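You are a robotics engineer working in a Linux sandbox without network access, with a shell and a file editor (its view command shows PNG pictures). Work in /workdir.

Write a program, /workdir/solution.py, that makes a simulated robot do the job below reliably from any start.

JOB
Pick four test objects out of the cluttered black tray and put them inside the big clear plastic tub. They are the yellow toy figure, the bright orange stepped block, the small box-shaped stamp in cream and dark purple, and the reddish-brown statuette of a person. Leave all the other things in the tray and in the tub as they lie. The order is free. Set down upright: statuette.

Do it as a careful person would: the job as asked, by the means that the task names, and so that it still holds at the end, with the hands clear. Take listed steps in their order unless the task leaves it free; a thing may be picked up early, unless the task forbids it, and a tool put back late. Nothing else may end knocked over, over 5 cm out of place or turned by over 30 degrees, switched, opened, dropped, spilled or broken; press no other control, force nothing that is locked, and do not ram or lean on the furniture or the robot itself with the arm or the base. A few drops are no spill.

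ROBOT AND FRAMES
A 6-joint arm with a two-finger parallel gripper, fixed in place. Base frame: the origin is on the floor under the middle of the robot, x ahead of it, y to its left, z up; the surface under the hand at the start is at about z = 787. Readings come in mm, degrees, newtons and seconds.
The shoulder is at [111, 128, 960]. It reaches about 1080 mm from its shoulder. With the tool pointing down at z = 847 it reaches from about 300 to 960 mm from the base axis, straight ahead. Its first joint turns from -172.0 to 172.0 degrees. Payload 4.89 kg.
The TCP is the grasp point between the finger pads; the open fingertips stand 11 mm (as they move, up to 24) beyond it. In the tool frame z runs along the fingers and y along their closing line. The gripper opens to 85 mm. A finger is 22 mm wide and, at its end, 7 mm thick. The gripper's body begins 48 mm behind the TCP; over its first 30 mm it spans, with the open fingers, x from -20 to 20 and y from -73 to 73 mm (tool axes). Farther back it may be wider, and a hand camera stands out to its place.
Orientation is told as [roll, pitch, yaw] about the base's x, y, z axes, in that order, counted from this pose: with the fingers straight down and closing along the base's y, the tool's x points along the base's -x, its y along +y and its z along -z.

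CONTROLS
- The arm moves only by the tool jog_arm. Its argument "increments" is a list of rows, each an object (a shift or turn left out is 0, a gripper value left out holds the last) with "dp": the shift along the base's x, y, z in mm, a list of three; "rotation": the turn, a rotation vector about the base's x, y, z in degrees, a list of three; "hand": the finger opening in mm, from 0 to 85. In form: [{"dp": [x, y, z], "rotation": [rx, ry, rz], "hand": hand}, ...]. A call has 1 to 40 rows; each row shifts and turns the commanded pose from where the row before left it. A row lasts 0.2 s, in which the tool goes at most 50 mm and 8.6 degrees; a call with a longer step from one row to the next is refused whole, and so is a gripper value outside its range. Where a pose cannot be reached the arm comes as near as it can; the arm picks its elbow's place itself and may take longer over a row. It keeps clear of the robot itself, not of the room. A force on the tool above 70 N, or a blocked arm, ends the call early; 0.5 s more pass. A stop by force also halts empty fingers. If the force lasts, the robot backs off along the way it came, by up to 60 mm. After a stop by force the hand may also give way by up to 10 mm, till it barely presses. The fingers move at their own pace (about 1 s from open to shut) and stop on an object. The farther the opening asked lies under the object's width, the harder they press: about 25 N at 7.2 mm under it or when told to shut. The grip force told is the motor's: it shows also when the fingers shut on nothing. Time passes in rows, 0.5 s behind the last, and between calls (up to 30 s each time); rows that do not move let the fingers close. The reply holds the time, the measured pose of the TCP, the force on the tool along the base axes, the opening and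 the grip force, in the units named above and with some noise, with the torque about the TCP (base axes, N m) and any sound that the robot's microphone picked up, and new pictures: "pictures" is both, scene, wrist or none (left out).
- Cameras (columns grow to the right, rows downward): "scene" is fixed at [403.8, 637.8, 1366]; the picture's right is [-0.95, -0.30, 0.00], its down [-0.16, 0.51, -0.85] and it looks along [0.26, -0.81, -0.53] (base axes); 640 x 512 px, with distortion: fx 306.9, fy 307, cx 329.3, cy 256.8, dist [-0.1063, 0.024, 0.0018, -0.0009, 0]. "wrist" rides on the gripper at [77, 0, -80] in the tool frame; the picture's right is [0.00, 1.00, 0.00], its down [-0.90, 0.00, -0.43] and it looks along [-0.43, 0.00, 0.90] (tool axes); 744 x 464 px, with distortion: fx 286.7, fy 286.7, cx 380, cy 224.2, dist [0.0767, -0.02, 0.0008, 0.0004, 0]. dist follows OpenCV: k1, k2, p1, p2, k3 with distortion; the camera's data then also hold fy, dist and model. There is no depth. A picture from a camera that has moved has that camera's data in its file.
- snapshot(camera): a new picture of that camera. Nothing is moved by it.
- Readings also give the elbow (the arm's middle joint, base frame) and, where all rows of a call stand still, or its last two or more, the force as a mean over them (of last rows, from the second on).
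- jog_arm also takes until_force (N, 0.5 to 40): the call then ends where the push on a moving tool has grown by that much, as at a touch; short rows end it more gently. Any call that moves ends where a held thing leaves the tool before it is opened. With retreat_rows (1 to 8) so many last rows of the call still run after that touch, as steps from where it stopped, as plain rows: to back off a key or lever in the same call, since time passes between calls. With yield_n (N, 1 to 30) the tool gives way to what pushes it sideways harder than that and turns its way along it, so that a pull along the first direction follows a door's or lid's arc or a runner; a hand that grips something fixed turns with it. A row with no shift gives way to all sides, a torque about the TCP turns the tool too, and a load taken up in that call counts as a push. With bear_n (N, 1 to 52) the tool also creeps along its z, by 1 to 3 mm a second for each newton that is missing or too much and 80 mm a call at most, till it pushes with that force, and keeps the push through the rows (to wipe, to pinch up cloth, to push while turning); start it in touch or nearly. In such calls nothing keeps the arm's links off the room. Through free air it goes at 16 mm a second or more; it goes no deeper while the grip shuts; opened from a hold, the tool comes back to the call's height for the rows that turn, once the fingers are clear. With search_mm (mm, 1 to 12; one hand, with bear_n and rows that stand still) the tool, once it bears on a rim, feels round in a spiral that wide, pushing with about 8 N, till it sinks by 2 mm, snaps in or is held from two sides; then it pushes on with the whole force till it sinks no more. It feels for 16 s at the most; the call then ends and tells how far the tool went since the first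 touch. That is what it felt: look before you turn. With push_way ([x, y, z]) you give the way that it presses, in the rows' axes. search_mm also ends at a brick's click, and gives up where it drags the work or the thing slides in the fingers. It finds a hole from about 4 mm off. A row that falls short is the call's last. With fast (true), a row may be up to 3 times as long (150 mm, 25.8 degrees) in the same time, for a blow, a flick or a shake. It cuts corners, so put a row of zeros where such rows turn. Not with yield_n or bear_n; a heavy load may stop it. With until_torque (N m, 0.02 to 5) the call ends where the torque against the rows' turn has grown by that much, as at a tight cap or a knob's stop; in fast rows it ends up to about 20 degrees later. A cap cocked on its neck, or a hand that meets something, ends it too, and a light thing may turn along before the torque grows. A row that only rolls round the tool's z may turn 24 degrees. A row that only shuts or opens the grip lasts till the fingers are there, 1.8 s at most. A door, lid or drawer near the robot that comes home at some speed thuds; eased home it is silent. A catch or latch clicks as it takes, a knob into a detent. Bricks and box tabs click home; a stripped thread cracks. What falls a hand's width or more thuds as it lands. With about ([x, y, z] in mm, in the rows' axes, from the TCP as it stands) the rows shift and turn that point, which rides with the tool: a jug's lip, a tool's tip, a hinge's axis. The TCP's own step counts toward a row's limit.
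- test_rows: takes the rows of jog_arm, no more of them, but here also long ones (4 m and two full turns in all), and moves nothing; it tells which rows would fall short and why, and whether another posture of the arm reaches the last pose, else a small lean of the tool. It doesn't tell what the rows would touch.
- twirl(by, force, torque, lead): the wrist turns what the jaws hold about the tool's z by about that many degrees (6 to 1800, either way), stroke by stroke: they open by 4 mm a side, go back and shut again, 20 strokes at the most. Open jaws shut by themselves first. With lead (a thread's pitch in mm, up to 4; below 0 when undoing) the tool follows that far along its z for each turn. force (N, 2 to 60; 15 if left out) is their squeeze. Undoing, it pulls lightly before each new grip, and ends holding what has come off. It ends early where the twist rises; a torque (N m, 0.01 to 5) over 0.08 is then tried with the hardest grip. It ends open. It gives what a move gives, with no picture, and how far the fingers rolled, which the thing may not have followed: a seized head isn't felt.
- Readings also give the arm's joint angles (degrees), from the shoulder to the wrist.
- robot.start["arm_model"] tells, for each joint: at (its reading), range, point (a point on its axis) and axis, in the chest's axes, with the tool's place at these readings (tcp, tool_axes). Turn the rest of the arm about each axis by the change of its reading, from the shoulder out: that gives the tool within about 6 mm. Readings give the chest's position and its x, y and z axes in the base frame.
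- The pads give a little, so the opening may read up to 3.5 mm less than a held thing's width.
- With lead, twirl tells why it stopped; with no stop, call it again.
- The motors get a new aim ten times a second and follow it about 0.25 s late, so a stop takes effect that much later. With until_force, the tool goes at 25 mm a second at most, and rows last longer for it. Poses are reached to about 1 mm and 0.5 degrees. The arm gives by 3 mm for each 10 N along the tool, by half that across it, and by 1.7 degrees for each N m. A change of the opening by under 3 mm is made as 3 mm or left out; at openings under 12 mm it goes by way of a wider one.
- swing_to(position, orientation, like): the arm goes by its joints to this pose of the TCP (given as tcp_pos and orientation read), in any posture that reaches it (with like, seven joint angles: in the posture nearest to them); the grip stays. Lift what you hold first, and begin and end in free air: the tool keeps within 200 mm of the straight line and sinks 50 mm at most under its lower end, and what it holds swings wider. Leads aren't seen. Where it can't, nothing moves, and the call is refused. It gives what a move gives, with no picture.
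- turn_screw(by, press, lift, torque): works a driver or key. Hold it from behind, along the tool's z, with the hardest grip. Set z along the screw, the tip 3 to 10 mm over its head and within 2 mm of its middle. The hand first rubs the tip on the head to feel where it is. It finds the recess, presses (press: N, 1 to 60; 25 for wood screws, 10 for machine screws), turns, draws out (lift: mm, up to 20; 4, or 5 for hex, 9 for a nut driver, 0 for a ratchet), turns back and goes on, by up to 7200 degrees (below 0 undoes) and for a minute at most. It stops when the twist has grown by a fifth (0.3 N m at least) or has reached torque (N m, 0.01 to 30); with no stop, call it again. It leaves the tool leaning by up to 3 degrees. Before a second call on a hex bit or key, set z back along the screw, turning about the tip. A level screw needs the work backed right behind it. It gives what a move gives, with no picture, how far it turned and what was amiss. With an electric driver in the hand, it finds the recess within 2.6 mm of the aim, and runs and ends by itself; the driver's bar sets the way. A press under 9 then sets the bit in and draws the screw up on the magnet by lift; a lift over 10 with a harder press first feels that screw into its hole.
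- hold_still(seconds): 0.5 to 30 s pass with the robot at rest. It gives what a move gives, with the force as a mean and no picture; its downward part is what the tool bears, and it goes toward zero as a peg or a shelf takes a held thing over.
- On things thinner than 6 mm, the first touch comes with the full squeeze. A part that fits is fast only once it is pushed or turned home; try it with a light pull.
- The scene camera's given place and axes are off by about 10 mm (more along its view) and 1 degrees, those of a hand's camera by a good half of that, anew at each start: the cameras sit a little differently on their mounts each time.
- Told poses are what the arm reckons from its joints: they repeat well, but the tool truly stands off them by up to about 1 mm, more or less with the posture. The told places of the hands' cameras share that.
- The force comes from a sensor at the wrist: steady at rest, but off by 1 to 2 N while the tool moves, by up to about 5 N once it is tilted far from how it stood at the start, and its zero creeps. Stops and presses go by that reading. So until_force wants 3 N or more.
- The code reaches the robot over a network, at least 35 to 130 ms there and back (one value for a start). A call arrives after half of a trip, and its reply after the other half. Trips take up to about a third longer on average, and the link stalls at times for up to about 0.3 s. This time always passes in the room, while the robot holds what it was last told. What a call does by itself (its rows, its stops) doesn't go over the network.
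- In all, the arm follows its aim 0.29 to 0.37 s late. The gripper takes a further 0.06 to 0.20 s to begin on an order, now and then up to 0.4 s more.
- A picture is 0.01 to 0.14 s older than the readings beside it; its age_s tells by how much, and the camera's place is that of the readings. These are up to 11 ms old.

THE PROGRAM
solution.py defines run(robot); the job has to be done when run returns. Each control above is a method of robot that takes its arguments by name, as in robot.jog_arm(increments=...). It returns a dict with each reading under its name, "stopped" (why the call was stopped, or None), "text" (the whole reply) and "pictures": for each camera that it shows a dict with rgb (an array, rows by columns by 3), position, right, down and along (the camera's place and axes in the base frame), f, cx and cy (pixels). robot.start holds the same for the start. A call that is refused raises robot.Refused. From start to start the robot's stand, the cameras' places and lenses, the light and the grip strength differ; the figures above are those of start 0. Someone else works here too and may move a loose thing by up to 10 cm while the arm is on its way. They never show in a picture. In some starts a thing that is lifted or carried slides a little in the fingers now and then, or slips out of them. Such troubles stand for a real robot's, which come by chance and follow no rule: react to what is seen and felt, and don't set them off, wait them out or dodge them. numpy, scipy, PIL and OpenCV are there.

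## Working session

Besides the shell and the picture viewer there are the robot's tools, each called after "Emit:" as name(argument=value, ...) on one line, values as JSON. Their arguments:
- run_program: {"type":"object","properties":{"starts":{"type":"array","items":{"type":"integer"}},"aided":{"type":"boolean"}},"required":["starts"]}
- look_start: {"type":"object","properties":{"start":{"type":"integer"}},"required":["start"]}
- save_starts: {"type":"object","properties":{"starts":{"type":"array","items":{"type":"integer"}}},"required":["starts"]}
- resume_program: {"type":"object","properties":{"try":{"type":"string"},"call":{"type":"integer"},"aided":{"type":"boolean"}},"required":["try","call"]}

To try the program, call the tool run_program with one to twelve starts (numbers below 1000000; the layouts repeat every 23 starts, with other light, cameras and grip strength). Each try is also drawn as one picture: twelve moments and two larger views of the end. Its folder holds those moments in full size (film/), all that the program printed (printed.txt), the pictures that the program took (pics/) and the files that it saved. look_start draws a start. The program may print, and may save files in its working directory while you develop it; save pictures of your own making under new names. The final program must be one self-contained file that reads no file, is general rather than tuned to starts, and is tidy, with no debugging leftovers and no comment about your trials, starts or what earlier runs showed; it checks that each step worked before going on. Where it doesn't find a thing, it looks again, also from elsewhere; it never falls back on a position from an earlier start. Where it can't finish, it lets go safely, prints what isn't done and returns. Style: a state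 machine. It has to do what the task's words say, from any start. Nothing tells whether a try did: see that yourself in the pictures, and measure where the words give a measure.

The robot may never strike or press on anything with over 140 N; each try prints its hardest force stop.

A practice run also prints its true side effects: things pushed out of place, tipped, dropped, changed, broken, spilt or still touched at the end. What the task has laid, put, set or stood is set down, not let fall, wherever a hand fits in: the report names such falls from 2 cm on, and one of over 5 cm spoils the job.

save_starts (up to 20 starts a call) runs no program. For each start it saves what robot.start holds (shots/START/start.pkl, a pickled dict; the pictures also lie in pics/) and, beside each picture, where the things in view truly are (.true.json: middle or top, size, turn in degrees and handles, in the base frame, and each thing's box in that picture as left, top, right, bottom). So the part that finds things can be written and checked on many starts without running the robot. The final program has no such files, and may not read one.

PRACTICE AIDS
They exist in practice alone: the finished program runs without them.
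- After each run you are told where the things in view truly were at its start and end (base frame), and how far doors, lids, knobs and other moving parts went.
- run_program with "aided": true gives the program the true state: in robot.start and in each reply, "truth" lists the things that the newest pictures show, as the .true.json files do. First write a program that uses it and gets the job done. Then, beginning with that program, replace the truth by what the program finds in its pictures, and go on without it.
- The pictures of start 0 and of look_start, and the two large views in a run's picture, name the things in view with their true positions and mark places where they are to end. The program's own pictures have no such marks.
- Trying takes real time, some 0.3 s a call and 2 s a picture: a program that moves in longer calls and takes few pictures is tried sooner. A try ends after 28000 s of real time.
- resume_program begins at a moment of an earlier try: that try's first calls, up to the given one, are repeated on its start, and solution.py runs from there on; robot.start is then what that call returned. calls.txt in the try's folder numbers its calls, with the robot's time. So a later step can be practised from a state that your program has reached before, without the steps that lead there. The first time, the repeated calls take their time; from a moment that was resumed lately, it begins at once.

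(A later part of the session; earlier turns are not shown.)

```bash
cd /workdir && cat src/f_plan.py
```

```text
# ---------------------------------------------------------------- planning

def hand_points(gap):
    """Points on the fingers, the palm, the gripper's body and the camera, in the tool's frame."""
    points = []
    for half, outline in finger_parts(gap):
        rim = np.linspace(outline, np.roll(outline, 1, 0), 4, endpoint=False).reshape(-1, 2)
        points += [np.insert(rim, 0, x, 1) for x in (-half, half)] + [np.insert(outline, 0, 0, 1)]
    points.append(lattice([-18, -6, 6, 18], [-20, -10, 0, 10, 20], [-48]).reshape(-1, 3))
    around = yawed(np.arange(0, 360, 24))[:, 0]
    points += [radius * around + z * UP for radius, z in ((38, -60), (38, -85), (40, -110), (45, -140), (45, -175))]
    cube = lattice(*[[-1, 0, 1]] * 3).reshape(-1, 3)
    return np.vstack(points + [22 * cube + (77, 0, -81), 16 * cube[::2] + (-48, 0, -115)])


BARRED = 1e5         # the cost of a pose on a route that the arm can't take
RELEASE = 10.0       # how much wider than a thing the fingers open to let go of it
HANDS = np.float32([hand_points(gap) for gap in range(0, 88, 2)])


def hand(gaps):
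    return HANDS[np.rint(np.clip(gaps, 0, OPEN) / 2).astype(int)]


def backed(tools, distance):
    return shifted(tools, -distance * tools[..., :3, 2])


def lean(tools):
    return angle(tools[..., :3, 2], -UP)


def pinches_along(thing, frame):
    """The firm pinches with the tool's axes along this frame of the thing: rows of the TCP, the middle of the
    pressed patch, the width, and how far the thing may slide before it is lost."""
    local = thing.skin @ frame
    corner = local.min(0) - (10, 0, 36)
    index = np.rint((local - corner) / 2).astype(int)
    faces = np.full((2, index[:, 0].max() + 6, index[:, 2].max() + 18), -999, np.float32)
    for face, side in zip(faces, (1, -1)):
        np.maximum.at(face, (index[:, 0], index[:, 2]), side * local[:, 1])
    pads = np.lib.stride_tricks.sliding_window_view(faces[..., :-2], (11, 19), (1, 2))[:, ::2]
    touch = pads.max((3, 4))
    patch = (pads >= touch[..., None, None] - 1.5).all(0)[..., 2:-2, :-2]
    swept = ndimage.maximum_filter1d(np.maximum.accumulate(faces, 2), 15, 1)[:, 5:-5:2, 20:]
    width = touch.sum(0)
    i, j = np.nonzero((patch.sum((2, 3)) >= 6) & (width > 8) & (width < 76) & (swept.sum(0) < width + 3))
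    patch, width = patch[i, j], width[i, j]
    tips = np.stack([corner[0] + 4 * i + 10, (touch[0] - touch[1])[i, j] / 2, corner[2] + 2 * j + 36], 1)
    pad = lattice(np.arange(-6, 7, 2), [0], np.arange(-36, -3, 2))[:, 0]
    middles = tips + np.einsum('nuw,uwc->nc', patch, pad) / patch.sum((1, 2))[:, None]
    tcps = tips - np.multiply.outer(fingertip(width), UP)
    free = thing.distance((hand(width + 10) + tcps[:, None] + 2 * UP) @ frame.T).min(1) > 2
    return np.c_[tcps @ frame.T, middles @ frame.T, width, 36 - 2 * patch.any(1).argmax(1)][free]


class Pinches:
    """All the ways in which the fingers can take a thing, in its own frame."""

    def __init__(self, thing):
        frames = np.vstack([np.roll(np.eye(3), axis - 1, 0) @ turn(np.outer(np.arange(0, 360, 15), (0, 1, 0)))
                            for axis in thing.pinch_axes])
        found = [pinches_along(thing, frame) for frame in frames]
        ways = np.repeat(np.arange(len(frames)), [len(rows) for rows in found])
        self.ways, rows = np.r_[ways, ways + len(frames)], np.vstack(found * 2)
        self.holds = pose(np.vstack([frames, frames @ yawed(180)])[self.ways], rows[:, :3])
        self.patches, self.widths, self.depths = rows[:, 3:6], rows[:, 6], rows[:, 7]
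        self.doubts = np.zeros(len(rows))

    def doubt(self, grasp, amount):
        """Makes this grasp and those like it less welcome."""
        apart = norm(spot(self.holds) - spot(grasp.hold)) / 20 + angle(self.holds[:, :3, 2], grasp.hold[:3, 2]) / 50
        alike = np.abs(self.holds[:, :3, 1] @ grasp.hold[:3, 1]) > 0.9
        self.doubts += amount * alike * np.maximum(1 - apart, 0)


Grasp = collections.namedtuple('Grasp', 'merit tool hold patch width opening')
Berth = collections.namedtuple('Berth', 'merit thing grasp pose')


def clearance(space, poses, points):
    """The least room round the points at each of the poses."""
    room = np.zeros(len(poses))
    for first in range(0, len(poses), 400):
        some = slice(first, first + 400)
        room[some] = space(placed(np.float32(poses[some]), points[some] if points.ndim == 3 else points)).min(1)
    return room


def lack(room, wanted):
    return np.maximum(wanted - room, 0)


def tightness(room):
    return 0.6 * lack(room, 11) + 1.5 * lack(room, 3) + 10 * lack(room, -3)


class Planner:
    """Finds routes and grasps in the world as it stands, without the things that are gone."""

    def __init__(self, arm, world, gone=()):
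        self.arm, self.firm, self.loose = arm, world.firm(gone), world.loose()
        in_tray = world.tray.depth > 0
        heights = np.max([self.firm, self.loose, np.where(in_tray, TABLE + world.tray.top + 12, TABLE + 15)], 0)
        self.ceiling = cv2.dilate(np.float32(heights), disc(12)) + 32
        self.over_wrist = cv2.dilate(self.ceiling, np.ones((45, 45))) + 35
        self.delicate = cv2.dilate(np.float32(in_tray + 2 * (world.contents > 0) * (world.tub.depth > 0)), disc(20))

    def feasible(self, tools, spare=0):
        """Whether the arm reaches the poses with its wrist clear of the room."""
        good = self.arm.reaches(tools, spare)
        for joint in self.arm.posture(tools)[4:]:
            good &= joint[..., 2] > self.over_wrist[cells(joint)]
        return good

    def route(self, start, end, gap, load=None):
        """The cost and the poses of a way from above start to above end, with the load's points in the
        tool's frame. It keeps low and carries nothing over other things where it needn't."""
        a, b = self.arm.coordinates(start), self.arm.coordinates(end)
        count = int(max(norm(b[:2] - a[:2]) / (45 if load is None else 24), norm(b[3:] - a[3:]) / 7)) + 3
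        t = np.linspace(0, 1, count)[:, None]
        line = a + t * (b - a)
        bends = lattice(*[np.arange(-4, 5)] * 2).reshape(-1, 2) * min(110, norm(b[:2] - a[:2]) / 4)
        aside = bends @ (3 * t * (1 - t) * np.c_[1 - t, t]).T
        tools = pose(turn(line[:, 3:] * (1, 1, 0)) @ yawed(line[:, 5]) @ DOWN,
                     line[:, :3] + aside[..., None] * unit(np.cross((b - a)[:3], UP)))
        points = placed(np.float32(tools), hand(gap) if load is None else np.vstack([hand(gap), load]))
        need = spot(tools)[..., 2] + np.max(self.ceiling[cells(points)] - points[..., 2], -1)
        steps = norm(np.diff(spot(tools)[..., :2], axis=1, prepend=spot(tools)[:, :1, :2]))
        run = np.cumsum(steps, 1)
        slack = 0.8 * np.maximum(np.abs(run[:, None] - run[..., None]) - 30, 0)
        spot(tools)[..., 2] = np.maximum(spot(tools)[..., 2], np.max(need[:, None] - slack, -1))
        cost = run[:, -1] + np.abs(np.diff(spot(tools)[..., 2], axis=1)).sum(1) / 2 + norm(b[3:] - a[3:]) / 2
        if load is not None:
            cost += 4 * np.sum(self.delicate[cells(points[..., -len(load):, :])].mean(-1) * steps, 1)
        cost += BARRED * np.sum(~self.feasible(tools), 1)
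        return cost.min(), tools[cost.argmin()]

    def grasps(self, thing, steepest):
        """The best grasp for each way of the tool, best first."""
        pinches = thing.pinches
        tools = thing.pose @ pinches.holds
        levers = norm(((pinches.patches - thing.middle) @ axes(thing.pose).T)[:, :2])
        merits = pinches.depths - 0.4 * levers - 0.12 * lean(tools) - pinches.doubts
        lowest = placed(thing.pose, thing.points)[:, 2].min()
        tips = (spot(tools)[:, 2] + fingertip(pinches.widths) * tools[:, 2, 2] - 11 * np.abs(tools[:, 2, 0])
                - (pinches.widths / 2 + 8) * np.abs(tools[:, 2, 1]))
        used = np.flatnonzero((lean(tools) < steepest) & (tips > lowest + 3))
        used = used[self.feasible(tools[used], 4) & self.feasible(shifted(tools[used], 110 * UP))]
        tools, merits, widths = tools[used], merits[used], pinches.widths[used]
        part = window(spot(thing.pose), 230)
        firm, loose = Space(self.firm, part), Space(self.loose, part)

        def trouble(poses, gaps):
            room = clearance(firm, poses, hand(gaps))
            return (np.where(room < 2, np.inf, 2.5 * lack(room, 6))
                    + 2 * lack(clearance(loose, poses, hand(gaps)), 5))

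        openings = np.minimum(widths + [[20], [14], [10]], OPEN)
        troubles = np.array([np.max([trouble(backed(tools, back), gaps) for back in (0, 14, 28, 45)], 0)
                             + 0.4 * lack(gaps - widths, 20) for gaps in openings])
        merits = merits - np.maximum(troubles.min(0), trouble(tools, widths))
        order = np.argsort(-merits)[:np.isfinite(merits).sum()]
        order = order[np.sort(np.unique(pinches.ways[used][order], return_index=True)[1])]
        return [Grasp(merits[k], tools[k], pinches.holds[used[k]], pinches.patches[used[k]], widths[k],
                      openings[troubles[:, k].argmin(), k]) for k in order]


def needs(berth):
    """The points that the thing and the hand take up at a berth."""
    fingers = hand(berth.grasp.width + RELEASE)
    return np.vstack([placed(berth.pose, berth.thing.points[:150]),
                      placed(berth.pose @ berth.grasp.hold, fingers[fingers[:, 2] > -100])])


def clash(thing, poses, later):
    """How much the thing at each of the poses is in the way of a later berth."""
    near = norm(spot(poses) - spot(later.pose)) < thing.radius + 100
    room = np.full(len(poses), 99.0)
    room[near] = clearance(thing.distance, inverse(poses[near]), needs(later))
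    return np.minimum(tightness(room - 2), 80)


class Floor:
    """A level floor on which things are to be set down."""

    def __init__(self, planner, area, z):
        self.planner, self.z = planner, z
        self.space = Space(np.maximum(planner.firm, planner.loose), window(MAP[area], 150))
        spots = MAP[::4, ::4][area[::4, ::4]]
        self.spots = spots[(self.space(at_level(spots, z + 8)) > 12) & (norm(spots - planner.arm.base[:2]) < 1060)]

    def room(self, thing, poses, count):
        return clearance(self.space, shifted(poses, 8 * UP), thing.points[:count])

    def resting(self, thing, up):
        """The thing's free poses with this side up."""
        rotations = yawed(np.arange(0, 360, 10)) @ turn(shortest_turn(up, UP))
        poses = pose(rotations[:, None], at_level(self.spots, self.z - np.min(thing.skin @ up))).reshape(-1, 4, 4)
        for count in (12, 60):
            poses = poses[self.room(thing, poses, count) > -2]
        return poses

    def merits(self, thing, poses, grasp):
        tools, merits = poses @ grasp.hold, np.full(len(poses), -np.inf)
        used = self.planner.feasible(tools, 5)
        used[used] = self.planner.feasible(shifted(tools[used], 70 * UP))
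        poses, tools, fingers = poses[used], tools[used], hand(grasp.width + RELEASE)
        hand_room = np.minimum(clearance(self.space, tools, fingers), clearance(self.space, backed(tools, 25), fingers[::2]))
        merits[used] = (grasp.merit - tightness(self.room(thing, poses, 300)) - tightness(hand_room)
                        - 0.15 * lean(tools) - norm(spot(tools) - spot(grasp.tool)) / 150
                        - np.maximum(norm(spot(tools) - self.planner.arm.base) - 800, 0) / 25)
        return merits

    def berths(self, thing, grasps, ups):
        """The best berths that differ in place or turn, best first."""
        found = {}
        for up in ups:
            fitting = [grasp for grasp in grasps if angle(grasp.hold[:3, 2], -up) < 52][:6]
            poses = self.resting(thing, up) if fitting else None
            for grasp in fitting:
                merits = self.merits(thing, poses, grasp)
                for k in np.flatnonzero(merits > grasp.merit - 90):
                    heading = np.arctan2(*(axes(poses[k]) @ grasp.hold[:3, 1])[:2]) % np.pi
                    key = (*spot(poses[k])[:2] // 24, heading // 0.53)
                    if key not in found or found[key].merit < merits[k]:
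                        found[key] = Berth(merits[k], thing, grasp, poses[k])
        return sorted(found.values(), key=lambda berth: -berth.merit)[:150]

    def adjusted(self, berth, later):
        """The berth moved to where it has the most room."""
        def merits(poses):
            return self.merits(berth.thing, poses, berth.grasp) - sum(clash(berth.thing, poses, other) for other in later)

        poses, scores = climb(merits, berth.pose[None], [[5], [4], [4]] * LEVEL, 8, 40)
        return berth._replace(merit=scores[0], pose=poses[0])

    def pack(self, choices):
        """From lists of berths for things that follow each other, the first thing's berth that suits all best,
        and those that it leaves to the others; None if it has none."""
        sets, totals = np.zeros((1, 0), int), np.zeros(1)
        for k, berths in enumerate(choices):
            sums = totals[:, None] + [berth.merit for berth in berths]
            for j, earlier in enumerate(choices[:k]):
                poses = np.array([berth.pose for berth in earlier])
                sums -= np.array([clash(earlier[0].thing, poses, berth) for berth in berths]).T[sets[:, j]]
            best = np.argsort(-sums, None)[:8000]
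            sets, totals = np.c_[sets[best // len(berths)], best % len(berths)], sums.ravel()[best]
        found = []
        for k in np.sort(np.unique(sets[:, 0], return_index=True)[1]):
            first, *later = [berths[i] for berths, i in zip(choices, sets[k])]
            rest = totals[k] - first.merit + sum(clash(first.thing, first.pose[None], other)[0] for other in later)
            first = self.adjusted(first, later)
            grasp = first.grasp
            cost, _ = self.planner.route(grasp.tool, first.pose @ grasp.hold, grasp.width, carried(first.thing, grasp.hold))
            if cost < BARRED:
                found.append((first.merit + rest - cost / 150, first, later))
            if len(found) == 8:
                break
        return max(found, key=lambda plan: plan[0])[1:] if found else (None, [])


def carried(thing, hold):
    return placed(inverse(hold), thing.points[:120])
```

```bash
cd /workdir && cat src/g_job.py; cat dev/wrap.py
```

```text
# ---------------------------------------------------------------- the job

# x, y, z, pitch and yaw of the tool for a look over the whole table
OVERVIEW = [(600, -300, 1130, 0, 0), (600, 0, 1150, 20, 0), (650, 300, 1100, -15, 0),
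            (740, 330, 1080, 0, -70), (760, 0, 1080, 15, 0), (720, -380, 1080, 0, 60)]
# the camera's place and what it looks at, from the middle of the tub's floor
TUB_VIEWS = [((-270, 130, 300), (-140, 0, 0)), ((-30, 200, 320), (-70, 0, 0)), ((50, 0, 320), (-20, -30, 0)),
             ((-30, -210, 300), (-60, -40, 0)), ((-150, -90, 300), (-150, -60, 0)), ((-270, -130, 300), (-140, -40, 0)),
             ((-160, 150, 300), (-160, 110, 0))]
# the camera's place, from a thing
CLOSE_VIEWS = [(0, -140, 220), (-140, 0, 220), (0, 140, 220), (60, 0, 225)]
PATIENCE = 14        # visits to one state for one thing


class Job:
    """The state machine: each state is a method that returns the next one."""

    def __init__(self, robot):
        self.arm = Arm(robot)
        self.camera = Camera(robot.start['pictures']['wrist'], self.arm.at)
        self.world = World()
        self.tub, self.tray = self.world.tub, self.world.tray
        for thing in self.world.things:
            thing.pinches = Pinches(thing)
        self.queue, self.done, self.fallen = list(self.world.things), [], set()
        self.decoys, self.guesses, self.visits = {}, [], collections.Counter()
        self.thing = self.floor = self.berth = self.origin = None
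        self.later, self.searches = [], 0
        self.holding, self.tub_known, self.table_known = False, False, False

    def run(self):
        state = self.survey
        while state:
            self.visits[self.thing, state] += 1
            if self.visits[self.thing, state] > PATIENCE and state in (self.inspect, self.search):
                state = self.give_up
            state = state()

    # ------------------------------------------------------------ moving and looking

    def travel(self, goal, hand=None, picture=False):
        """Rises and goes to above the goal, clear of everything; tells whether it got there."""
        gone, load = ([self.thing], carried(self.thing, self.berth.grasp.hold)) if self.holding else ([], None)
        gap = self.arm.gap if hand is None else max(hand, self.arm.gap)
        _, route = Planner(self.arm, self.world, gone).route(self.arm.at, goal, gap, load)
        if route[0, 2, 3] > self.arm.at[2, 3] + 10 and not self.arm.follow(route[:1], 25 if self.holding else 45):
            return False
        return self.arm.follow(route[1:], 30 if self.holding else 48, hand, picture)

    def view(self, shaded=False):
        return View(self.camera, self.arm.picture(), self.arm.gap, shaded)

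    def overview(self, variant):
        views = []
        for x, y, z, pitch, yaw in OVERVIEW:
            tool = pose(yawed(yaw + 35 * variant) @ turn([0, pitch, 0]) @ DOWN, [x - 110 * variant, y * (1 + variant / 6), z])
            if self.arm.reaches(tool):
                if self.tub.heights is None:
                    self.arm.follow([tool], hand=OPEN, picture=True)
                else:
                    self.travel(tool, OPEN, picture=True)
                views.append(self.view())
        return views

    def look(self, sights):
        """Views for pairs of the camera's place and its target."""
        views = []
        for eye, target in sights:
            tool = self.arm.viewpoint(self.camera.mount, eye, target, TABLE + self.tub.top + 42)
            if tool is not None:
                self.travel(tool, OPEN, picture=True)
                views.append(self.view())
        return views

    def look_round(self, middle, turned=0):
        offsets = CLOSE_VIEWS @ yawed(turned).T
        if norm(middle + offsets[-1] - spot(self.arm.at)) < norm(middle + offsets[0] - spot(self.arm.at)):
            offsets = offsets[::-1]
        return self.look([(middle + offset, middle) for offset in offsets])

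    def look_into_tub(self):
        outward = self.tub.pose @ pose(yawed(180 * (self.tub.pose[0, 0] < 0)), [0, 0, 0])
        return self.look([placed(outward, np.array(sight)) for sight in TUB_VIEWS])

    def map_tub(self, views):
        self.tub.pose, _ = self.tub.settle(views, self.tub.pose[None])
        self.tub.stand()
        self.world.sense_floor(views[:len(TUB_VIEWS)], self.tub.depth > 3, TABLE + self.tub.floor)
        self.tub_known = True

    def locate(self, thing, views, near, radius):
        """Finds the thing's pose within the radius; tells whether the views show it there."""
        volume = votes(thing, views) * (norm(ROOM[..., :2] - near[:2]) < radius)
        fits = [fit(thing, views, peak) for peak in peaks(volume, 1 + (radius > 100))]
        if thing.pose is not None:
            fits.append(refine(thing, views, thing.pose[None]))
        fits = [(at, score) for at, score in fits if convincing(thing, views, at, score)]
        if fits:
            at = max(fits, key=lambda found: found[1])[0]
            thing.pose = seated(thing, views, at, self.world.ground()[cells(placed(at, thing.middle[None])[0])])
        forget(views)
        return bool(fits)

    def in_order(self, thing):
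        """Whether the thing is inside the tub, and upright if it has to be."""
        points = placed(thing.pose, thing.points)
        return (self.tub.inside(points).min() > -25 and thing.centre()[2] < TABLE + self.tub.top - 20
                and not (thing.upright and angle(thing.pose[:3, 2], UP) > 12))

    def still_holds(self):
        if self.arm.reply['stopped'] or abs(self.arm.gap - self.berth.grasp.width) > 4:
            self.arm.grip(0)
        self.holding = self.arm.gap > 5
        return self.holding

    def feel_hold(self):
        """Sees how the thing sits in the hand and notes that in the berth."""
        grasp = self.berth.grasp
        hold = in_hand(self.thing, self.view(shaded=True), self.arm.at, grasp)
        width = grasp.width if abs(self.arm.gap - grasp.width) < 4 else self.arm.gap + 1
        self.berth = self.berth._replace(grasp=grasp._replace(tool=self.arm.at, hold=hold, width=width))

    def withdraw(self):
        self.arm.follow([backed(self.arm.at, 45)], 12)

    # ------------------------------------------------------------ states

    def survey(self):
        """Finds the tub, the tray and the four things, and maps what lies in the tub."""
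        views = [self.view()]
        for variant in range(3):
            views += self.overview(variant)
            self.camera.whiten(views)
            self.camera.calibrate(views)
            if self.tub.search(views) and self.tray.search(views):
                break
        else:
            print('The tub and the tray were not both found.')
            return self.finish
        self.tub.stand()
        self.tray.stand()
        forget(views, everything=True)
        close = self.look_into_tub()
        self.camera.calibrate(views + close)
        self.tray.pose, _ = self.tray.settle(views, self.tray.pose[None])
        self.tray.stand()
        for thing in self.queue:
            self.decoys[thing] = votes(thing, views)
            for peak in peaks(self.decoys[thing] * (self.tray.inside(ROOM) > -10), 1):
                nearest = sorted(views, key=lambda view: norm(spot(view.eye) - peak))[:4]
                thing.pose, _ = fit(thing, nearest, peak)
                self.decoys[thing] *= norm(ROOM[..., :2] - peak[:2]) > thing.radius + 25
                forget(views)
        forget(views, everything=True)
        self.map_tub(close)
        return self.choose

    def choose(self):
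        if not self.queue:
            return self.review
        self.thing, self.searches = self.queue[0], 0
        self.guesses = [] if self.thing.pose is None else [self.thing.centre()]
        return self.inspect

    def search(self):
        """Looks over the whole table for a thing that isn't where it was expected."""
        if self.searches == 3:
            return self.give_up
        volume = votes(self.thing, self.overview(self.searches))
        self.guesses = peaks(volume - 1.5 * ndimage.maximum_filter(self.decoys[self.thing], 3), 3)
        self.searches += 1
        return self.inspect

    def inspect(self):
        """Takes a close look at the thing, at the other things near it and at what else is in the way."""
        if not self.guesses:
            self.thing.pose = None
            return self.search
        thing, guess = self.thing, self.guesses.pop(0)
        views = self.look_round(guess, 25 * (self.visits[thing, self.inspect] % 3 - 1))
        if len(views) < 3 or not self.locate(thing, views, guess, 220):
            return self.inspect
        self.guesses, self.searches = [thing.centre()], 0
        if norm(thing.centre() - guess) > 70:
            return self.inspect
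        for other in self.world.placed_things([thing]):
            if norm(other.centre() - thing.centre()) < 170:
                self.locate(other, views, other.centre(), 100)
        self.world.sense_clutter(views, thing.centre())
        return self.plan

    def plan(self):
        """Chooses a grasp and a berth: in the tub, or on the table if the thing has to be taken anew."""
        thing = self.thing
        if not self.tub_known:
            self.map_tub(self.look_into_tub())
        planner = Planner(self.arm, self.world, [thing])
        grasps = planner.grasps(thing, 66)
        self.plan_for_tub(planner, grasps)
        if grasps and (self.berth is None or self.berth.merit < -40):
            self.plan_for_table(grasps)
        if self.berth is None:
            return self.put_off
        self.origin = thing.pose
        return self.approach

    def plan_for_tub(self, planner, grasps):
        self.floor = Floor(planner, self.tub.depth > 0, TABLE + self.tub.floor)
        choices = [self.floor.berths(self.thing, grasps, self.thing.ends)]
        self.berth, self.later = None, []
        if choices[0]:
            for k, other in enumerate(self.queue[1:], 2):
                if other.pose is not None:
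                    likely = Planner(self.arm, self.world, self.queue[:k]).grasps(other, 40)
                    choices.append(self.floor.berths(other, likely, other.ends))
            self.berth, self.later = self.floor.pack([berths for berths in choices if berths])

    def plan_for_table(self, grasps):
        """Looks for a berth on the bare table from which the thing can be taken in a better way."""
        thing, radius = self.thing, norm(MAP - self.arm.base[:2])
        area = ((self.tub.depth < -70) & (self.tub.depth > -290) & (self.tray.depth < -200)
                & (radius > 400) & (radius < 650))
        if not self.table_known and not self.holding:
            self.world.sense_floor(self.look_round(at_level(MAP[area].mean(0), TABLE + 60)), area, TABLE)
            self.table_known = True
        planner = Planner(self.arm, self.world, [thing])
        floor, lying = Floor(planner, area, TABLE), thing.pose
        best = -np.inf if self.berth is None else self.berth.merit + 30
        for ups in (thing.ends, thing.rests[len(thing.ends):]):
            berths = floor.berths(thing, grasps, ups)
            for at in distinct(np.array([berth.pose for berth in berths]).reshape(-1, 4, 4), 8, 35):
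                berth = next(berth for berth in berths if np.array_equal(berth.pose, at))
                thing.pose = at
                sequels = [grasp.merit - 0.5 * angle(grasp.hold[:3, 2], -thing.ends).min()
                           for grasp in planner.grasps(thing, 66)]
                merit = berth.merit + max(sequels, default=-np.inf) - 25
                cost, _ = planner.route(berth.grasp.tool, at @ berth.grasp.hold, berth.grasp.width,
                                        carried(thing, berth.grasp.hold))
                if merit > best and cost < BARRED:
                    best, self.floor, self.berth, self.later = merit, floor, berth, []
        thing.pose = lying

    def approach(self):
        """Brings the open fingers round the thing, as long as it stays where it was."""
        thing, grasp = self.thing, self.berth.grasp
        above = backed(grasp.tool, 55)
        if not (self.travel(above, grasp.opening) and self.arm.follow([above], 20, picture=True)):
            thing.pinches.doubt(grasp, 15)
            return self.inspect
        if displacement(thing, self.view(shaded=True)) > 5:
            return self.inspect
        free = self.arm.follow([grasp.tool], 5, picture=True, until_force=4)
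        moved = displacement(thing, self.view(shaded=True)) > 6
        if not moved and (free or norm(spot(self.arm.at) - spot(grasp.tool)) < 4):
            return self.grip
        if not moved:
            thing.pinches.doubt(grasp, 15)
        self.arm.follow([above], 12)
        return self.inspect

    def grip(self):
        grasp = self.berth.grasp
        self.arm.grip(0)
        if not -7 < self.arm.gap - grasp.width < 7:
            self.arm.grip(grasp.opening)
            self.withdraw()
            self.thing.pinches.doubt(grasp, 15)
            return self.inspect
        self.holding = True
        self.berth = self.berth._replace(grasp=grasp._replace(hold=inverse(self.thing.pose) @ self.arm.at))
        return self.lift

    def lift(self):
        grasp = self.berth.grasp
        _, route = self.floor.planner.route(self.arm.at, self.berth.pose @ grasp.hold, grasp.width,
                                            carried(self.thing, grasp.hold))
        if self.arm.follow([shifted(self.arm.at, 24 * UP)], 8):
            self.arm.follow(route[:1], 20, picture=True)
        return self.aim

    def aim(self):
        """Suits the berth to how the thing sits in the hand now."""
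        if not self.still_holds():
            return self.recover
        planned = self.berth.merit
        self.feel_hold()
        self.berth = self.floor.adjusted(self.berth, self.later)
        if self.berth.merit < planned - 25:
            kept = self.floor, self.berth, self.later
            self.plan_for_tub(self.floor.planner, [self.berth.grasp])
            if self.berth is None and np.isfinite(kept[1].merit):
                self.floor, self.berth, self.later = kept
            elif self.berth is None:
                self.berth = kept[1]._replace(pose=self.origin)
                return self.put_back
        goal = self.berth.pose @ self.berth.grasp.hold
        near = norm((spot(goal) - spot(self.arm.at))[:2]) < 30 and norm(turn_vector(axes(goal) @ axes(self.arm.at).T)) < 20
        if near or self.visits[self.thing, self.aim] > 3 * PATIENCE:
            return self.set_down
        return self.carry

    def carry(self):
        self.travel(self.berth.pose @ self.berth.grasp.hold, picture=True)
        return self.aim

    def put_back(self):
        self.thing.pinches.doubt(self.berth.grasp, 15)
        return self.set_down

    def set_down(self):
        """Lowers the thing till the floor bears it."""
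        thing, arm = self.thing, self.arm
        floor = placed(self.berth.pose, thing.skin)[:, 2].min()
        self.travel(self.berth.pose @ self.berth.grasp.hold)
        aside = np.zeros(3)
        for _ in range(5):
            if not self.still_holds():
                return self.recover
            goal = shifted(self.berth.pose @ self.berth.grasp.hold, aside)
            height = arm.at[2, 3] - goal[2, 3]
            if height < 20 or arm.follow([shifted(goal, 16 * UP)], 5, until_force=4):
                arm.follow([shifted(goal, -14 * UP)], 3, until_force=4)
            push = np.array(arm.reply['contact_force']) * (1, 1, 0)
            if not self.still_holds():
                return self.recover
            if arm.at[2, 3] - goal[2, 3] > 5:
                self.feel_hold()
            if placed(arm.at @ inverse(self.berth.grasp.hold), thing.skin)[:, 2].min() < floor + 10:
                break
            aside += 4 * unit(push)
            arm.follow([shifted(arm.at, 8 * UP + 4 * unit(push))], 8)
        return self.release

    def release(self):
        self.thing.pose = self.arm.at @ inverse(self.berth.grasp.hold)
        self.arm.grip(min(max(self.berth.grasp.width, self.arm.gap) + RELEASE, OPEN))
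        self.holding = False
        self.fallen.discard(self.thing)
        self.withdraw()
        self.guesses = [self.thing.centre()]
        return self.verify if self.tub.inside(self.thing.centre()) > 0 else self.inspect

    def verify(self):
        thing = self.thing
        views = self.look_round(thing.centre())
        if not (self.locate(thing, views, thing.centre(), 100) and self.in_order(thing)):
            return self.inspect
        self.done.append(self.queue.pop(0))
        return self.choose

    def recover(self):
        """The thing has left the fingers: it is to be found and taken again, from wherever it lies."""
        fell_from = placed(self.arm.at @ inverse(self.berth.grasp.hold), self.thing.middle[None])[0]
        self.thing.pinches.doubt(self.berth.grasp, 2)
        self.thing.pose = None
        self.fallen.add(self.thing)
        self.tub_known &= self.tub.inside(fell_from) < -80
        self.arm.follow([shifted(self.arm.at, 40 * UP)], 20)
        self.guesses = [at_level(fell_from[:2], TABLE + 35)]
        return self.inspect

    def put_off(self):
        """No plan was found: looks once more, then lets the other things go first."""
        count = self.visits[self.thing, self.put_off]
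        if count > 3:
            return self.give_up
        if count % 2:
            self.tub_known = False
            return self.inspect
        self.queue.append(self.queue.pop(0))
        return self.choose

    def give_up(self):
        self.queue.pop(0)
        return self.choose

    def review(self):
        """A last look at all that was set down; what has been disturbed is done again."""
        self.thing = None
        if self.visits[None, self.review] < 3 and self.done:
            views = self.look_into_tub()
            for thing in self.done[:]:
                nearest = sorted(views, key=lambda view: norm(spot(view.eye) - thing.centre()))[:4]
                if not (self.locate(thing, nearest, thing.centre(), 100) and self.in_order(thing)):
                    close = self.look_round(thing.centre())
                    if not (self.locate(thing, close, thing.centre(), 100) and self.in_order(thing)):
                        self.done.remove(thing)
                        self.queue.append(thing)
        return self.choose if self.queue else self.finish

    def finish(self):
        """Takes the hand out of the way and tells what isn't done."""
        if self.tub.heights is not None:
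            self.travel(pose(DOWN, OVERVIEW[1][:3]))
        for thing in self.world.things:
            if thing not in self.done:
                inside = thing.pose is not None and self.tub.heights is not None and self.in_order(thing)
                print(f'Not done: the {thing.name} ' + ('fell into the tub and could not be taken again.'
                                                        if inside else 'was not set down in the tub.'))


def run(robot):
    Job(robot).run()


# ==== development wrapper ====
import pickle, time, traceback, resource, builtins
np.set_printoptions(precision=1, suppress=True, linewidth=200)
_NAMES = {'orange': 'printed step block', 'yellow': 'toy figure', 'cream': 'self-inking stamp', 'reddish-brown': 'printed statuette'}
_S = dict(log=None, truth={}, replies=[], job=None, pics=0, events=[])
def _log(*a): builtins.print(*a, file=_S['log'], flush=True)
def _vec(T): return np.r_[spot(T), turn_vector(axes(T))].round(1)
def _true(th):
    t = _S['truth'].get(_NAMES[th.name.split()[0]])
    return t and (t['centre'], t['yaw'], t['tilt'])
class _Robot:
    def __init__(s, r):
        s.r, s.start, s.Refused = r, r.start, r.Refused; s.keep(r.start, None)
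    def keep(s, reply, k):
        for t in reply.get('truth', []):
            if 'size' in t: _S['truth'][t['name']] = t
        r = dict(reply); r['pictures'] = {c: {a: b for a, b in p.items() if a != 'rgb'} for c, p in reply['pictures'].items()}
        _S['replies'].append((k, r))
        if reply.get('stopped'): _log('     stop', len(_S['replies']) - 1, reply['stopped'][:70], reply['tcp_pos'], reply['contact_force'], 'gap', reply['finger_gap'])
        if 'thud' in reply.get('text', ''): _log('     THUD')
    def jog_arm(s, **k):
        r = s.r.jog_arm(**k); s.keep(r, k); return r
def _state(name):
    f = getattr(Job, name)
    def g(self):
        a = self.arm
        _log(f"{name:9s} {self.thing.name[-9:] if self.thing else ''} call {len(_S['replies']) - 1} t {a.reply['clock']} cpu {time.process_time():.0f} mem {resource.getrusage(0).ru_maxrss >> 10}", a.coordinates(a.at).round(), 'gap', a.gap)
        _S['events'].append(name[:4] if name not in ('choose', 'aim', 'lift', 'carry', 'release', 'grip', 'plan', 'approach') else '')
        n = f(self)
        if name in ('plan', 'aim') and self.berth:
            b = self.berth; g_ = b.grasp
            _log(f'     grasp {g_.merit:.0f}', a.coordinates(g_.tool).round(), 'hold', _vec(g_.hold), f'w {g_.width:.0f} o {g_.opening:.0f} berth {b.merit:.0f}', a.coordinates(b.pose @ g_.hold).round(),
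                 'room', self.floor.room(b.thing, b.pose[None], 900), clearance(self.floor.space, (b.pose @ g_.hold)[None], hand(g_.width + RELEASE)))
            if name == 'aim': _log('     held', _vec(a.at @ inverse(g_.hold)), 'true', _true(b.thing))
        if name == 'plan': pickle.dump(dict(firm=np.int16(self.world.firm()), loose=np.int16(self.world.loose()), poses=[t.pose for t in self.world.things], bins=[self.tub.pose, self.tray.pose], error=self.camera.error, balance=self.camera.balance), open(f"w{len(_S['replies']) - 1}.pkl", 'wb'))
        if name == 'survey':
            _log('     bins', _vec(self.tub.pose), _vec(self.tray.pose), 'cam', _vec(self.camera.error))
            for t in self.world.things: _log('     rough', t.name[-9:], t.pose is not None and _vec(t.pose), _true(t))
        return n
    g.__name__ = name; setattr(Job, name, g)
for _n in [n for n in 'survey choose search inspect plan approach grip shift lift aim carry put_back set_down release verify recover put_off give_up review finish'.split() if hasattr(Job, n)]: _state(_n)
_conv, _disp, _loc = convincing, displacement, Job.locate
def convincing(thing, views, at, score):
    ok = _conv(thing, views, at, score); _log(f'       fit {thing.name[-9:]} score {score:.2f} purity {purity(thing, views, at):.2f}', _vec(at), ok); return ok
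def displacement(thing, view):
    d = _disp(thing, view); _log(f'     displacement {d:.1f} purity {purity(thing, [view], thing.pose):.2f}', _true(thing)); return d
def _locate(self, thing, *a):
    ok = _loc(self, thing, *a); _log('     located', ok, thing.name[-9:], thing.pose is not None and _vec(thing.pose), 'true', _true(thing)); return ok
Job.locate = _locate
_run = run
def run(robot):
    _S['log'] = open('log.txt', 'w')
    try: _run(_Robot(robot))
    except Exception:
        _log(traceback.format_exc()); print('EXC', traceback.format_exc()[-300:])
    pickle.dump(_S['replies'], open('replies.pkl', 'wb'))
    print(' '.join(e for e in _S['events'] if e))
```

Emit:
run_program(starts=[2], aided=true)

```text
start 2: the program ran to its end; ended at 465 s after 110 calls; force stops 0; side effects: none; picture: runs/009_start2/film.png
truly, at the start (base frame, mm): toy figure middle [718.0, 136.0, 824.0], turned -93.0 degrees; printed step block middle [697.0, 55.0, 840.0], turned -94.0 degrees; self-inking stamp middle [691.0, 4.0, 821.0], turned 89.0 degrees; printed statuette middle [883.0, 294.0, 846.0], turned -90.0 degrees
truly, at the end (base frame, mm): toy figure middle [680.0, -427.0, 811.0], turned 132.0 degrees; printed step block middle [799.0, -435.0, 828.0], turned 172.0 degrees; self-inking stamp middle [661.0, -325.0, 808.0], turned -72.0 degrees; printed statuette middle [655.0, -186.0, 834.0], turned -175.0 degrees; round tape measure middle [768.0, 91.0, 815.0], turned -90.0 degrees; pipe connector middle [817.0, -20.0, 828.0], turned -90.0 degrees; wall hook pack middle [820.0, 49.0, 821.0], turned -119.0 degrees; picking tray middle [849.0, 141.0, 831.0], turned -90.0 degrees; dish brush middle [831.0, 202.0, 841.0], turned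 -71.0 degrees; magnet pack middle [803.0, 204.0, 809.0], turned -70.0 degrees
truly, parts that move: stamp grip slides from 0 (shut) to 11 (open) mm: -0 at the start, -0 to -0 on the way, -0 at the end
surv insp set_ veri insp set_ veri insp set_ veri insp set_ veri revi fini
```

```bash
cd /workdir && cat runs/009_start2/log.txt | cut -c1-230
```

```text
survey     call 0 t 0.0 cpu 18 mem 252 [ 466. -233. 1219.   -0.   -0.   -0.] gap 85.2
     bins [ 890.9 -322.5  787.     0.     0.     0. ] [851.4 140.  787.    0.    0.   -0.1] cam [-3.1 -1.6  2.6  0.1  0.6 -0.9]
     rough ped block [698.1  55.8 845.    0.4  -0.3  -3.9] ([697.0, 55.0, 840.0], -94.0, 0)
     rough oy figure [718.1 136.  825.8 178.3  -4.8   5.3] ([718.0, 136.0, 824.0], -93.0, 0)
     rough ple stamp [694.    2.9 823.9 178.2  -2.   -1.8] ([691.0, 4.0, 821.0], 89.0, 92)
     rough statuette [884.1 293.7 851.   -0.1  -0.   -0. ] ([883.0, 294.0, 846.0], -90.0, 0)
choose     call 13 t 70.6 cpu 49 mem 412 [ 799. -180. 1002.    1.    5.  -10.] gap 85.2
inspect   ped block call 13 t 70.6 cpu 49 mem 412 [ 799. -180. 1002.    1.    5.  -10.] gap 85.2
       fit ped block score 0.58 purity 0.73 [698.1  55.2 845.8   2.4   0.3  -2.5] True
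       fit ped block score 0.68 purity 0.74 [697.9  55.1 845.4   2.5   0.3  -2.5] True
       fit ped block score 0.59 purity 0.73 [698.   55.2 845.8   2.5   0.2  -2.2] True
     located True ped block [697.6  54.9 840.5   0.   -0.   -4.2] true ([697.0, 55.0, 840.0], -94.0, 0)
       fit oy figure score 1.03 purity 0.87 [717.9 135.6 826.3 179.2  -4.6   4.6] True
       fit oy figure score 1.05 purity 0.87 [718.  135.6 826.2 179.6  -4.5   4.7] True
     located True oy figure [ 718.3  136.   824.  -180.     4.    -0. ] true ([718.0, 136.0, 824.0], -93.0, 0)
       fit ple stamp score 0.24 purity 0.34 [693.6   2.2 823.8 176.1   0.1  -3.7] True
       fit ple stamp score 0.24 purity 0.33 [693.6   2.5 823.5 176.5  -0.7  -3.2] True
     located True ple stamp [ 694.5    2.5  821.  -180.    -0.5    0. ] true ([691.0, 4.0, 821.0], 89.0, 92)
plan      ped block call 17 t 104.8 cpu 59 mem 412 [ 692.   24.  983.    0.    0. -160.] gap 85.2
     grasp 26 [703.  55. 863.   0.  -0.  -4.] hold [  5.    0.   22.7   0.  180.    0. ] w 33 o 53 berth 20 [ 801. -437.  850.    0.    0. -105.] room [10.] [18.]
approach  ped block call 17 t 104.8 cpu 79 mem 412 [ 692.   24.  983.    0.    0. -160.] gap 85.2
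     displacement 0.0 purity 0.88 ([697.0, 55.0, 840.0], -94.0, 0)
     displacement 0.0 purity 0.88 ([697.0, 55.0, 840.0], -94.0, 0)
grip      ped block call 20 t 145.1 cpu 79 mem 412 [702.  55. 864.   0.   0.  -4.] gap 53.2
lift      ped block call 21 t 146.9 cpu 79 mem 412 [702.  55. 864.  -0.  -0.  -4.] gap 32.8
aim       ped block call 23 t 150.4 cpu 80 mem 412 [702.  55. 978.  -0.  -0.  -4.] gap 32.8
     grasp 26 [702.  55. 978.  -0.  -0.  -4.] hold [   6.4    0.8   19.9    0.4 -177.6    2.8] w 33 o 53 berth 19 [ 801. -439.  847.    3.    1. -104.] room [10.] [22.]
     held [696.8  55.2 957.3   1.5  -2.7  -4.6] true ([697.0, 56.0, 954.0], -94.0, 0)
carry     ped block call 23 t 150.4 cpu 80 mem 412 [702.  55. 978.  -0.  -0.  -4.] gap 32.8
aim       ped block call 24 t 158.1 cpu 80 mem 412 [ 802. -439.  933.    3.    1. -104.] gap 32.8
     grasp 26 [ 802. -439.  933.    3.    1. -104.] hold [   6.4    0.8   19.9    0.4 -177.6    2.8] w 33 o 53 berth 22 [ 799. -443.  847.    3.    1.  -99.] room [9.] [24.]
     held [ 802.9 -432.4  913.2    0.2   -0.3 -104.2] true ([803.0, -432.0, 910.0], 166.0, 3)
set_down  ped block call 24 t 158.1 cpu 80 mem 412 [ 802. -439.  933.    3.    1. -104.] gap 32.8
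     stop 27 stopped in row 7: the force on the tool changed by as much as was aske [798.6, -442.6, 853.0] [0.7, 0.1, 1.4] gap 32.8
release   ped block call 29 t 167.4 cpu 81 mem 412 [ 799. -443.  853.    3.    1.  -99.] gap 32.8
verify    ped block call 31 t 170.8 cpu 81 mem 412 [ 800. -444.  898.    3.    1.  -99.] gap 43.2
       fit ped block score 0.62 purity 0.82 [ 800.  -435.9  831.3   -1.2    0.1  -98.6] True
       fit ped block score 0.61 purity 0.82 [ 800.  -435.8  831.5   -1.2    0.2  -98.7] True
     located True ped block [ 800.2 -435.7  827.5   -0.    -0.   -98.6] true ([799.0, -435.0, 828.0], 172.0, 0)
choose    ped block call 36 t 187.6 cpu 83 mem 412 [ 763. -493.  967.    0.   -0.  100.] gap 85.2
inspect   oy figure call 36 t 187.6 cpu 83 mem 412 [ 763. -493.  967.    0.   -0.  100.] gap 85.2
       fit oy figure score 1.17 purity 0.92 [718.1 135.2 825.8 179.8  -4.7   3.7] True
       fit oy figure score 1.16 purity 0.92 [718.1 135.3 825.8 179.9  -4.6   3.9] True
       fit oy figure score 1.17 purity 0.92 [718.1 135.3 825.8 179.8  -4.7   3.5] True
     located True oy figure [ 718.4  135.3  824.  -179.9    4.8   -0. ] true ([718.0, 136.0, 824.0], -93.0, 0)
       fit ple stamp score 0.51 purity 0.75 [ 694.3    3.7  823.6 -179.4    0.6   -2.2] True
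       fit ple stamp score 0.52 purity 0.75 [ 694.7    3.6  823.4 -179.6    0.    -1.9] True
     located True ple stamp [ 694.6    2.5  821.  -180.    -1.3    0. ] true ([691.0, 4.0, 821.0], 89.0, 92)
plan      oy figure call 40 t 205.9 cpu 91 mem 412 [ 700.  107.  972.   -0.   -1. -160.] gap 85.2
     grasp 14 [696. 136. 823.   0.  -0.  -3.] hold [-22.    0.    1.3   0.    0.  180. ] w 71 o 85 berth 9 [ 700. -414.  810.    0.    0. -142.] room [9.] [13.]
approach  oy figure call 40 t 205.9 cpu 101 mem 412 [ 700.  107.  972.   -0.   -1. -160.] gap 85.2
     displacement 0.0 purity 0.94 ([718.0, 136.0, 824.0], -93.0, 0)
     displacement 0.0 purity 0.92 ([718.0, 136.0, 824.0], -93.0, 0)
grip      oy figure call 43 t 233.7 cpu 101 mem 412 [696. 137. 822.   0.  -0.  -3.] gap 85.2
lift      oy figure call 44 t 235.7 cpu 101 mem 412 [696. 137. 823.   0.  -0.  -3.] gap 72.8
aim       oy figure call 46 t 239.0 cpu 101 mem 412 [696. 137. 926.   0.  -0.  -3.] gap 72.8
     grasp 14 [696. 137. 926.   0.  -0.  -3.] hold [-22.1  -0.2   1.4   0.2  -0.3 179.9] w 71 o 85 berth 9 [ 700. -415.  810.   -0.   -0. -142.] room [9.] [13.]
     held [ 718.   135.4  927.2 -179.9    4.8   -0. ] true ([718.0, 136.0, 927.0], -93.0, 0)
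carry     oy figure call 46 t 239.0 cpu 102 mem 412 [696. 137. 926.   0.  -0.  -3.] gap 72.8
aim       oy figure call 47 t 247.2 cpu 102 mem 412 [ 700. -415.  964.   -0.   -0. -142.] gap 72.8
     grasp 14 [ 700. -415.  964.   -0.   -0. -142.] hold [-22.1  -0.2   1.4   0.2  -0.3 179.9] w 71 o 85 berth 11 [ 700. -415.  810.   -0.   -0. -142.] room [9.] [13.]
     held [ 682.7 -428.1  965.3  -58.6  170.1   -0.3] true ([683.0, -428.0, 965.0], 128.0, 0)
set_down  oy figure call 47 t 247.2 cpu 102 mem 412 [ 700. -415.  964.   -0.   -0. -142.] gap 72.8
     stop 50 stopped in row 7: the force on the tool changed by as much as was aske [699.5, -414.5, 811.9] [-0.1, -0.7, 1.3] gap 72.8
release   oy figure call 51 t 255.0 cpu 102 mem 412 [ 700. -414.  812.   -0.   -0. -142.] gap 72.8
verify    oy figure call 53 t 258.2 cpu 102 mem 412 [ 700. -414.  857.   -0.   -0. -142.] gap 83.6
       fit oy figure score 0.97 purity 0.79 [ 682.  -426.5  813.7   62.9 -164.8    2.7] True
       fit oy figure score 0.99 purity 0.79 [ 682.  -426.5  813.7   62.9 -164.8    2.9] True
     located True oy figure [ 681.4 -426.9  811.   -64.1  168.2   -0. ] true ([680.0, -427.0, 811.0], 132.0, 0)
choose    oy figure call 58 t 272.4 cpu 104 mem 412 [ 711. -490.  967.   -0.    0.   70.] gap 83.6
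inspect   ple stamp call 58 t 272.4 cpu 104 mem 412 [ 711. -490.  967.   -0.    0.   70.] gap 83.6
       fit ple stamp score 0.48 purity 0.62 [694.1   3.2 823.7 179.5  -0.8  -0.8] True
       fit ple stamp score 0.49 purity 0.60 [693.1   3.2 823.7  -0.    2.3  -0.4] True
       fit ple stamp score 0.49 purity 0.61 [ 694.2    3.6  823.6 -179.8    0.6    0.3] True
     located True ple stamp [693.5   3.2 821.    0.    0.   -0.2] true ([691.0, 4.0, 821.0], 89.0, 92)
plan      ple stamp call 62 t 289.4 cpu 109 mem 412 [ 692.  -26.  967.   -0.   -0. -160.] gap 83.6
     grasp 6 [700.   3. 848.   0.   0.  -0.] hold [  7.   -0.   26.6   0.  180.    0. ] w 60 o 70 berth -3 [ 653. -328.  835.    0.    0. -164.] room [3.] [9.]
approach  ple stamp call 62 t 289.4 cpu 113 mem 412 [ 692.  -26.  967.   -0.   -0. -160.] gap 83.6
     displacement 0.0 purity 0.76 ([691.0, 4.0, 821.0], 89.0, 92)
     displacement 0.0 purity 0.71 ([691.0, 4.0, 821.0], 89.0, 92)
grip      ple stamp call 65 t 308.8 cpu 114 mem 412 [701.   3. 847.  -0.  -0.  -0.] gap 70.4
lift      ple stamp call 66 t 310.7 cpu 114 mem 412 [701.   3. 848.  -0.  -0.  -0.] gap 60.0
aim       ple stamp call 68 t 314.1 cpu 114 mem 412 [701.   3. 965.  -0.  -0.  -0.] gap 60.0
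     grasp 6 [701.   3. 965.  -0.  -0.  -0.] hold [  7.2  -0.5  26.5   0.2 179.7  -0. ] w 60 o 70 berth -3 [ 653. -328.  835.   -0.    0. -164.] room [3.] [9.]
     held [693.6   3.5 938.7   0.    0.   -0.2] true ([692.0, 4.0, 938.0], 89.0, 92)
carry     ple stamp call 68 t 314.1 cpu 114 mem 412 [701.   3. 965.  -0.  -0.  -0.] gap 60.0
aim       ple stamp call 69 t 320.6 cpu 114 mem 412 [ 653. -329.  998.   -0.    0. -163.] gap 60.0
     grasp 6 [ 653. -329.  998.   -0.    0. -163.] hold [  8.4   0.3  26.2  -1.1 178.9  -0.5] w 60 o 70 berth -3 [ 653. -329.  834.   -0.    1. -162.] room [1.] [7.]
     held [ 661.4 -326.2  972.1    1.5   -0.6 -164.1] true ([662.0, -325.0, 972.0], -74.0, 92)
set_down  ple stamp call 69 t 320.6 cpu 115 mem 412 [ 653. -329.  998.   -0.    0. -163.] gap 60.0
     stop 72 stopped in row 7: the force on the tool changed by as much as was aske [652.7, -328.9, 835.2] [-0.3, -0.7, 1.4] gap 60.0
release   ple stamp call 73 t 331.4 cpu 115 mem 412 [ 653. -328.  835.    0.    1. -162.] gap 60.0
verify    ple stamp call 75 t 334.5 cpu 115 mem 412 [ 653. -328.  880.    0.    1. -162.] gap 70.0
       fit ple stamp score 0.32 purity 0.35 [ 661.4 -325.7  811.6    0.9   -0.5 -162.5] True
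       fit ple stamp score 0.32 purity 0.35 [ 661.5 -325.8  811.7    1.2   -0.7 -162.9] True
     located True ple stamp [ 661.1 -326.7  808.    -0.    -0.  -162. ] true ([661.0, -325.0, 808.0], -72.0, 92)
choose    ple stamp call 80 t 348.8 cpu 117 mem 412 [ 678. -394.  966.   -0.   -0.   70.] gap 85.2
inspect   statuette call 80 t 348.8 cpu 117 mem 412 [ 678. -394.  966.   -0.   -0.   70.] gap 85.2
       fit statuette score 0.64 purity 0.87 [884.6 294.1 850.3  -1.3   0.6  -0. ] True
       fit statuette score 0.68 purity 0.86 [884.8 295.5 848.3  -2.5   0.6  -0.6] True
       fit statuette score 0.63 purity 0.87 [884.8 294.  850.4  -1.3   0.6   0.1] True
     located True statuette [884.6 294.  846.5   0.    0.   -0. ] true ([883.0, 294.0, 846.0], -90.0, 0)
plan      statuette call 84 t 366.9 cpu 122 mem 412 [ 888.  255.  973.    2.   -5. -150.] gap 85.2
     grasp 32 [891. 300. 869.  15.  -0. -90.] hold [   6.4    6.1   22.5 -119.3 -119.3  -15.7] w 30 o 50 berth 22 [ 664. -191.  856.    2.  -15. -174.] room [7.] [7.]
approach  statuette call 84 t 366.9 cpu 125 mem 412 [ 888.  255.  973.    2.   -5. -150.] gap 85.2
     displacement 0.0 purity 0.90 ([883.0, 294.0, 846.0], -90.0, 0)
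     displacement 0.0 purity 0.90 ([883.0, 294.0, 846.0], -90.0, 0)
grip      statuette call 87 t 382.2 cpu 126 mem 412 [891. 301. 869.  15.  -0. -90.] gap 50.0
lift      statuette call 88 t 384.0 cpu 126 mem 412 [891. 301. 869.  15.  -1. -90.] gap 30.0
aim       statuette call 90 t 387.5 cpu 126 mem 412 [892. 301. 974.  15.  -0. -90.] gap 30.0
     grasp 32 [892. 301. 974.  15.  -0. -90.] hold [   6.7    6.9   22.9 -119.4 -119.7  -16.3] w 30 o 50 berth 21 [ 663. -192.  856.    1.  -15. -173.] room [7.] [7.]
     held [884.9 293.7 950.7  -0.    0.1   0. ] true ([885.0, 294.0, 951.0], -90.0, 2)
carry     statuette call 90 t 387.5 cpu 126 mem 412 [892. 301. 974.  15.  -0. -90.] gap 30.0
aim       statuette call 91 t 396.6 cpu 126 mem 412 [ 662. -192. 1018.    1.  -15. -173.] gap 30.0
     grasp 32 [ 662. -192. 1018.    1.  -15. -173.] hold [   6.7    6.9   22.9 -119.4 -119.7  -16.3] w 30 o 50 berth 24 [ 663. -192.  856.    1.  -15. -175.] room [7.] [7.]
     held [ 654.9 -186.3  995.2    0.2    0.1  -83.4] true ([654.0, -186.0, 996.0], -173.0, 2)
set_down  statuette call 91 t 396.6 cpu 126 mem 412 [ 662. -192. 1018.    1.  -15. -173.] gap 30.0
     stop 94 stopped in row 7: the force on the tool changed by as much as was aske [663.0, -192.6, 856.3] [0.9, -0.4, 3.0] gap 30.0
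release   statuette call 95 t 407.5 cpu 126 mem 412 [ 663. -193.  856.    0.  -15. -175.] gap 30.0
verify    statuette call 97 t 410.7 cpu 126 mem 412 [ 651. -192.  900.    0.  -15. -175.] gap 40.0
       fit statuette score 0.26 purity 0.41 [ 655.9 -187.2  837.1    0.     0.2  -83.2] True
       fit statuette score 0.27 purity 0.41 [ 655.9 -186.9  836.     0.2   -0.3  -83.9] True
     located True statuette [ 655.7 -187.4  833.5    0.     0.   -82.8] true ([655.0, -186.0, 834.0], -175.0, 0)
choose    statuette call 102 t 425.3 cpu 129 mem 412 [ 679. -256.  967.    0.    0.   70.] gap 84.8
review    statuette call 102 t 425.3 cpu 129 mem 412 [ 679. -256.  967.    0.    0.   70.] gap 84.8
       fit ped block score 0.69 purity 0.85 [ 800.1 -435.8  832.2   -1.4    0.4  -99. ] True
       fit ped block score 0.71 purity 0.85 [ 800.1 -435.7  831.9   -1.4    0.3  -98.9] True
     located True ped block [ 800.1 -435.6  827.5   -0.    -0.   -98.7] true ([799.0, -435.0, 828.0], 172.0, 0)
       fit oy figure score 1.08 purity 0.89 [ 681.8 -427.1  812.9   63.4 -166.2    1.6] True
       fit oy figure score 1.10 purity 0.89 [ 681.7 -427.2  812.8   63.4 -166.3    1. ] True
     located True oy figure [ 681.5 -427.3  811.   -64.2  168.2   -0. ] true ([680.0, -427.0, 811.0], 132.0, 0)
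       fit ple stamp score 0.48 purity 0.56 [ 661.  -325.8  810.9    0.3   -0.7 -162. ] True
       fit ple stamp score 0.49 purity 0.56 [ 661.  -325.7  810.7    0.3   -0.8 -162. ] True
     located True ple stamp [ 660.8 -326.5  808.    -0.    -0.  -162.8] true ([661.0, -325.0, 808.0], -72.0, 92)
       fit statuette score 0.54 purity 0.81 [ 655.7 -187.1  835.9   -0.9    0.9  -85.2] True
       fit statuette score 0.55 purity 0.81 [ 655.7 -187.   836.4   -0.5    0.4  -86.5] True
     located True statuette [ 654.9 -186.8  833.5   -0.    -0.   -84.9] true ([655.0, -186.0, 834.0], -175.0, 0)
finish     call 109 t 453.5 cpu 139 mem 412 [ 800. -181. 1003.    1.    5.  -10.] gap 84.8
```

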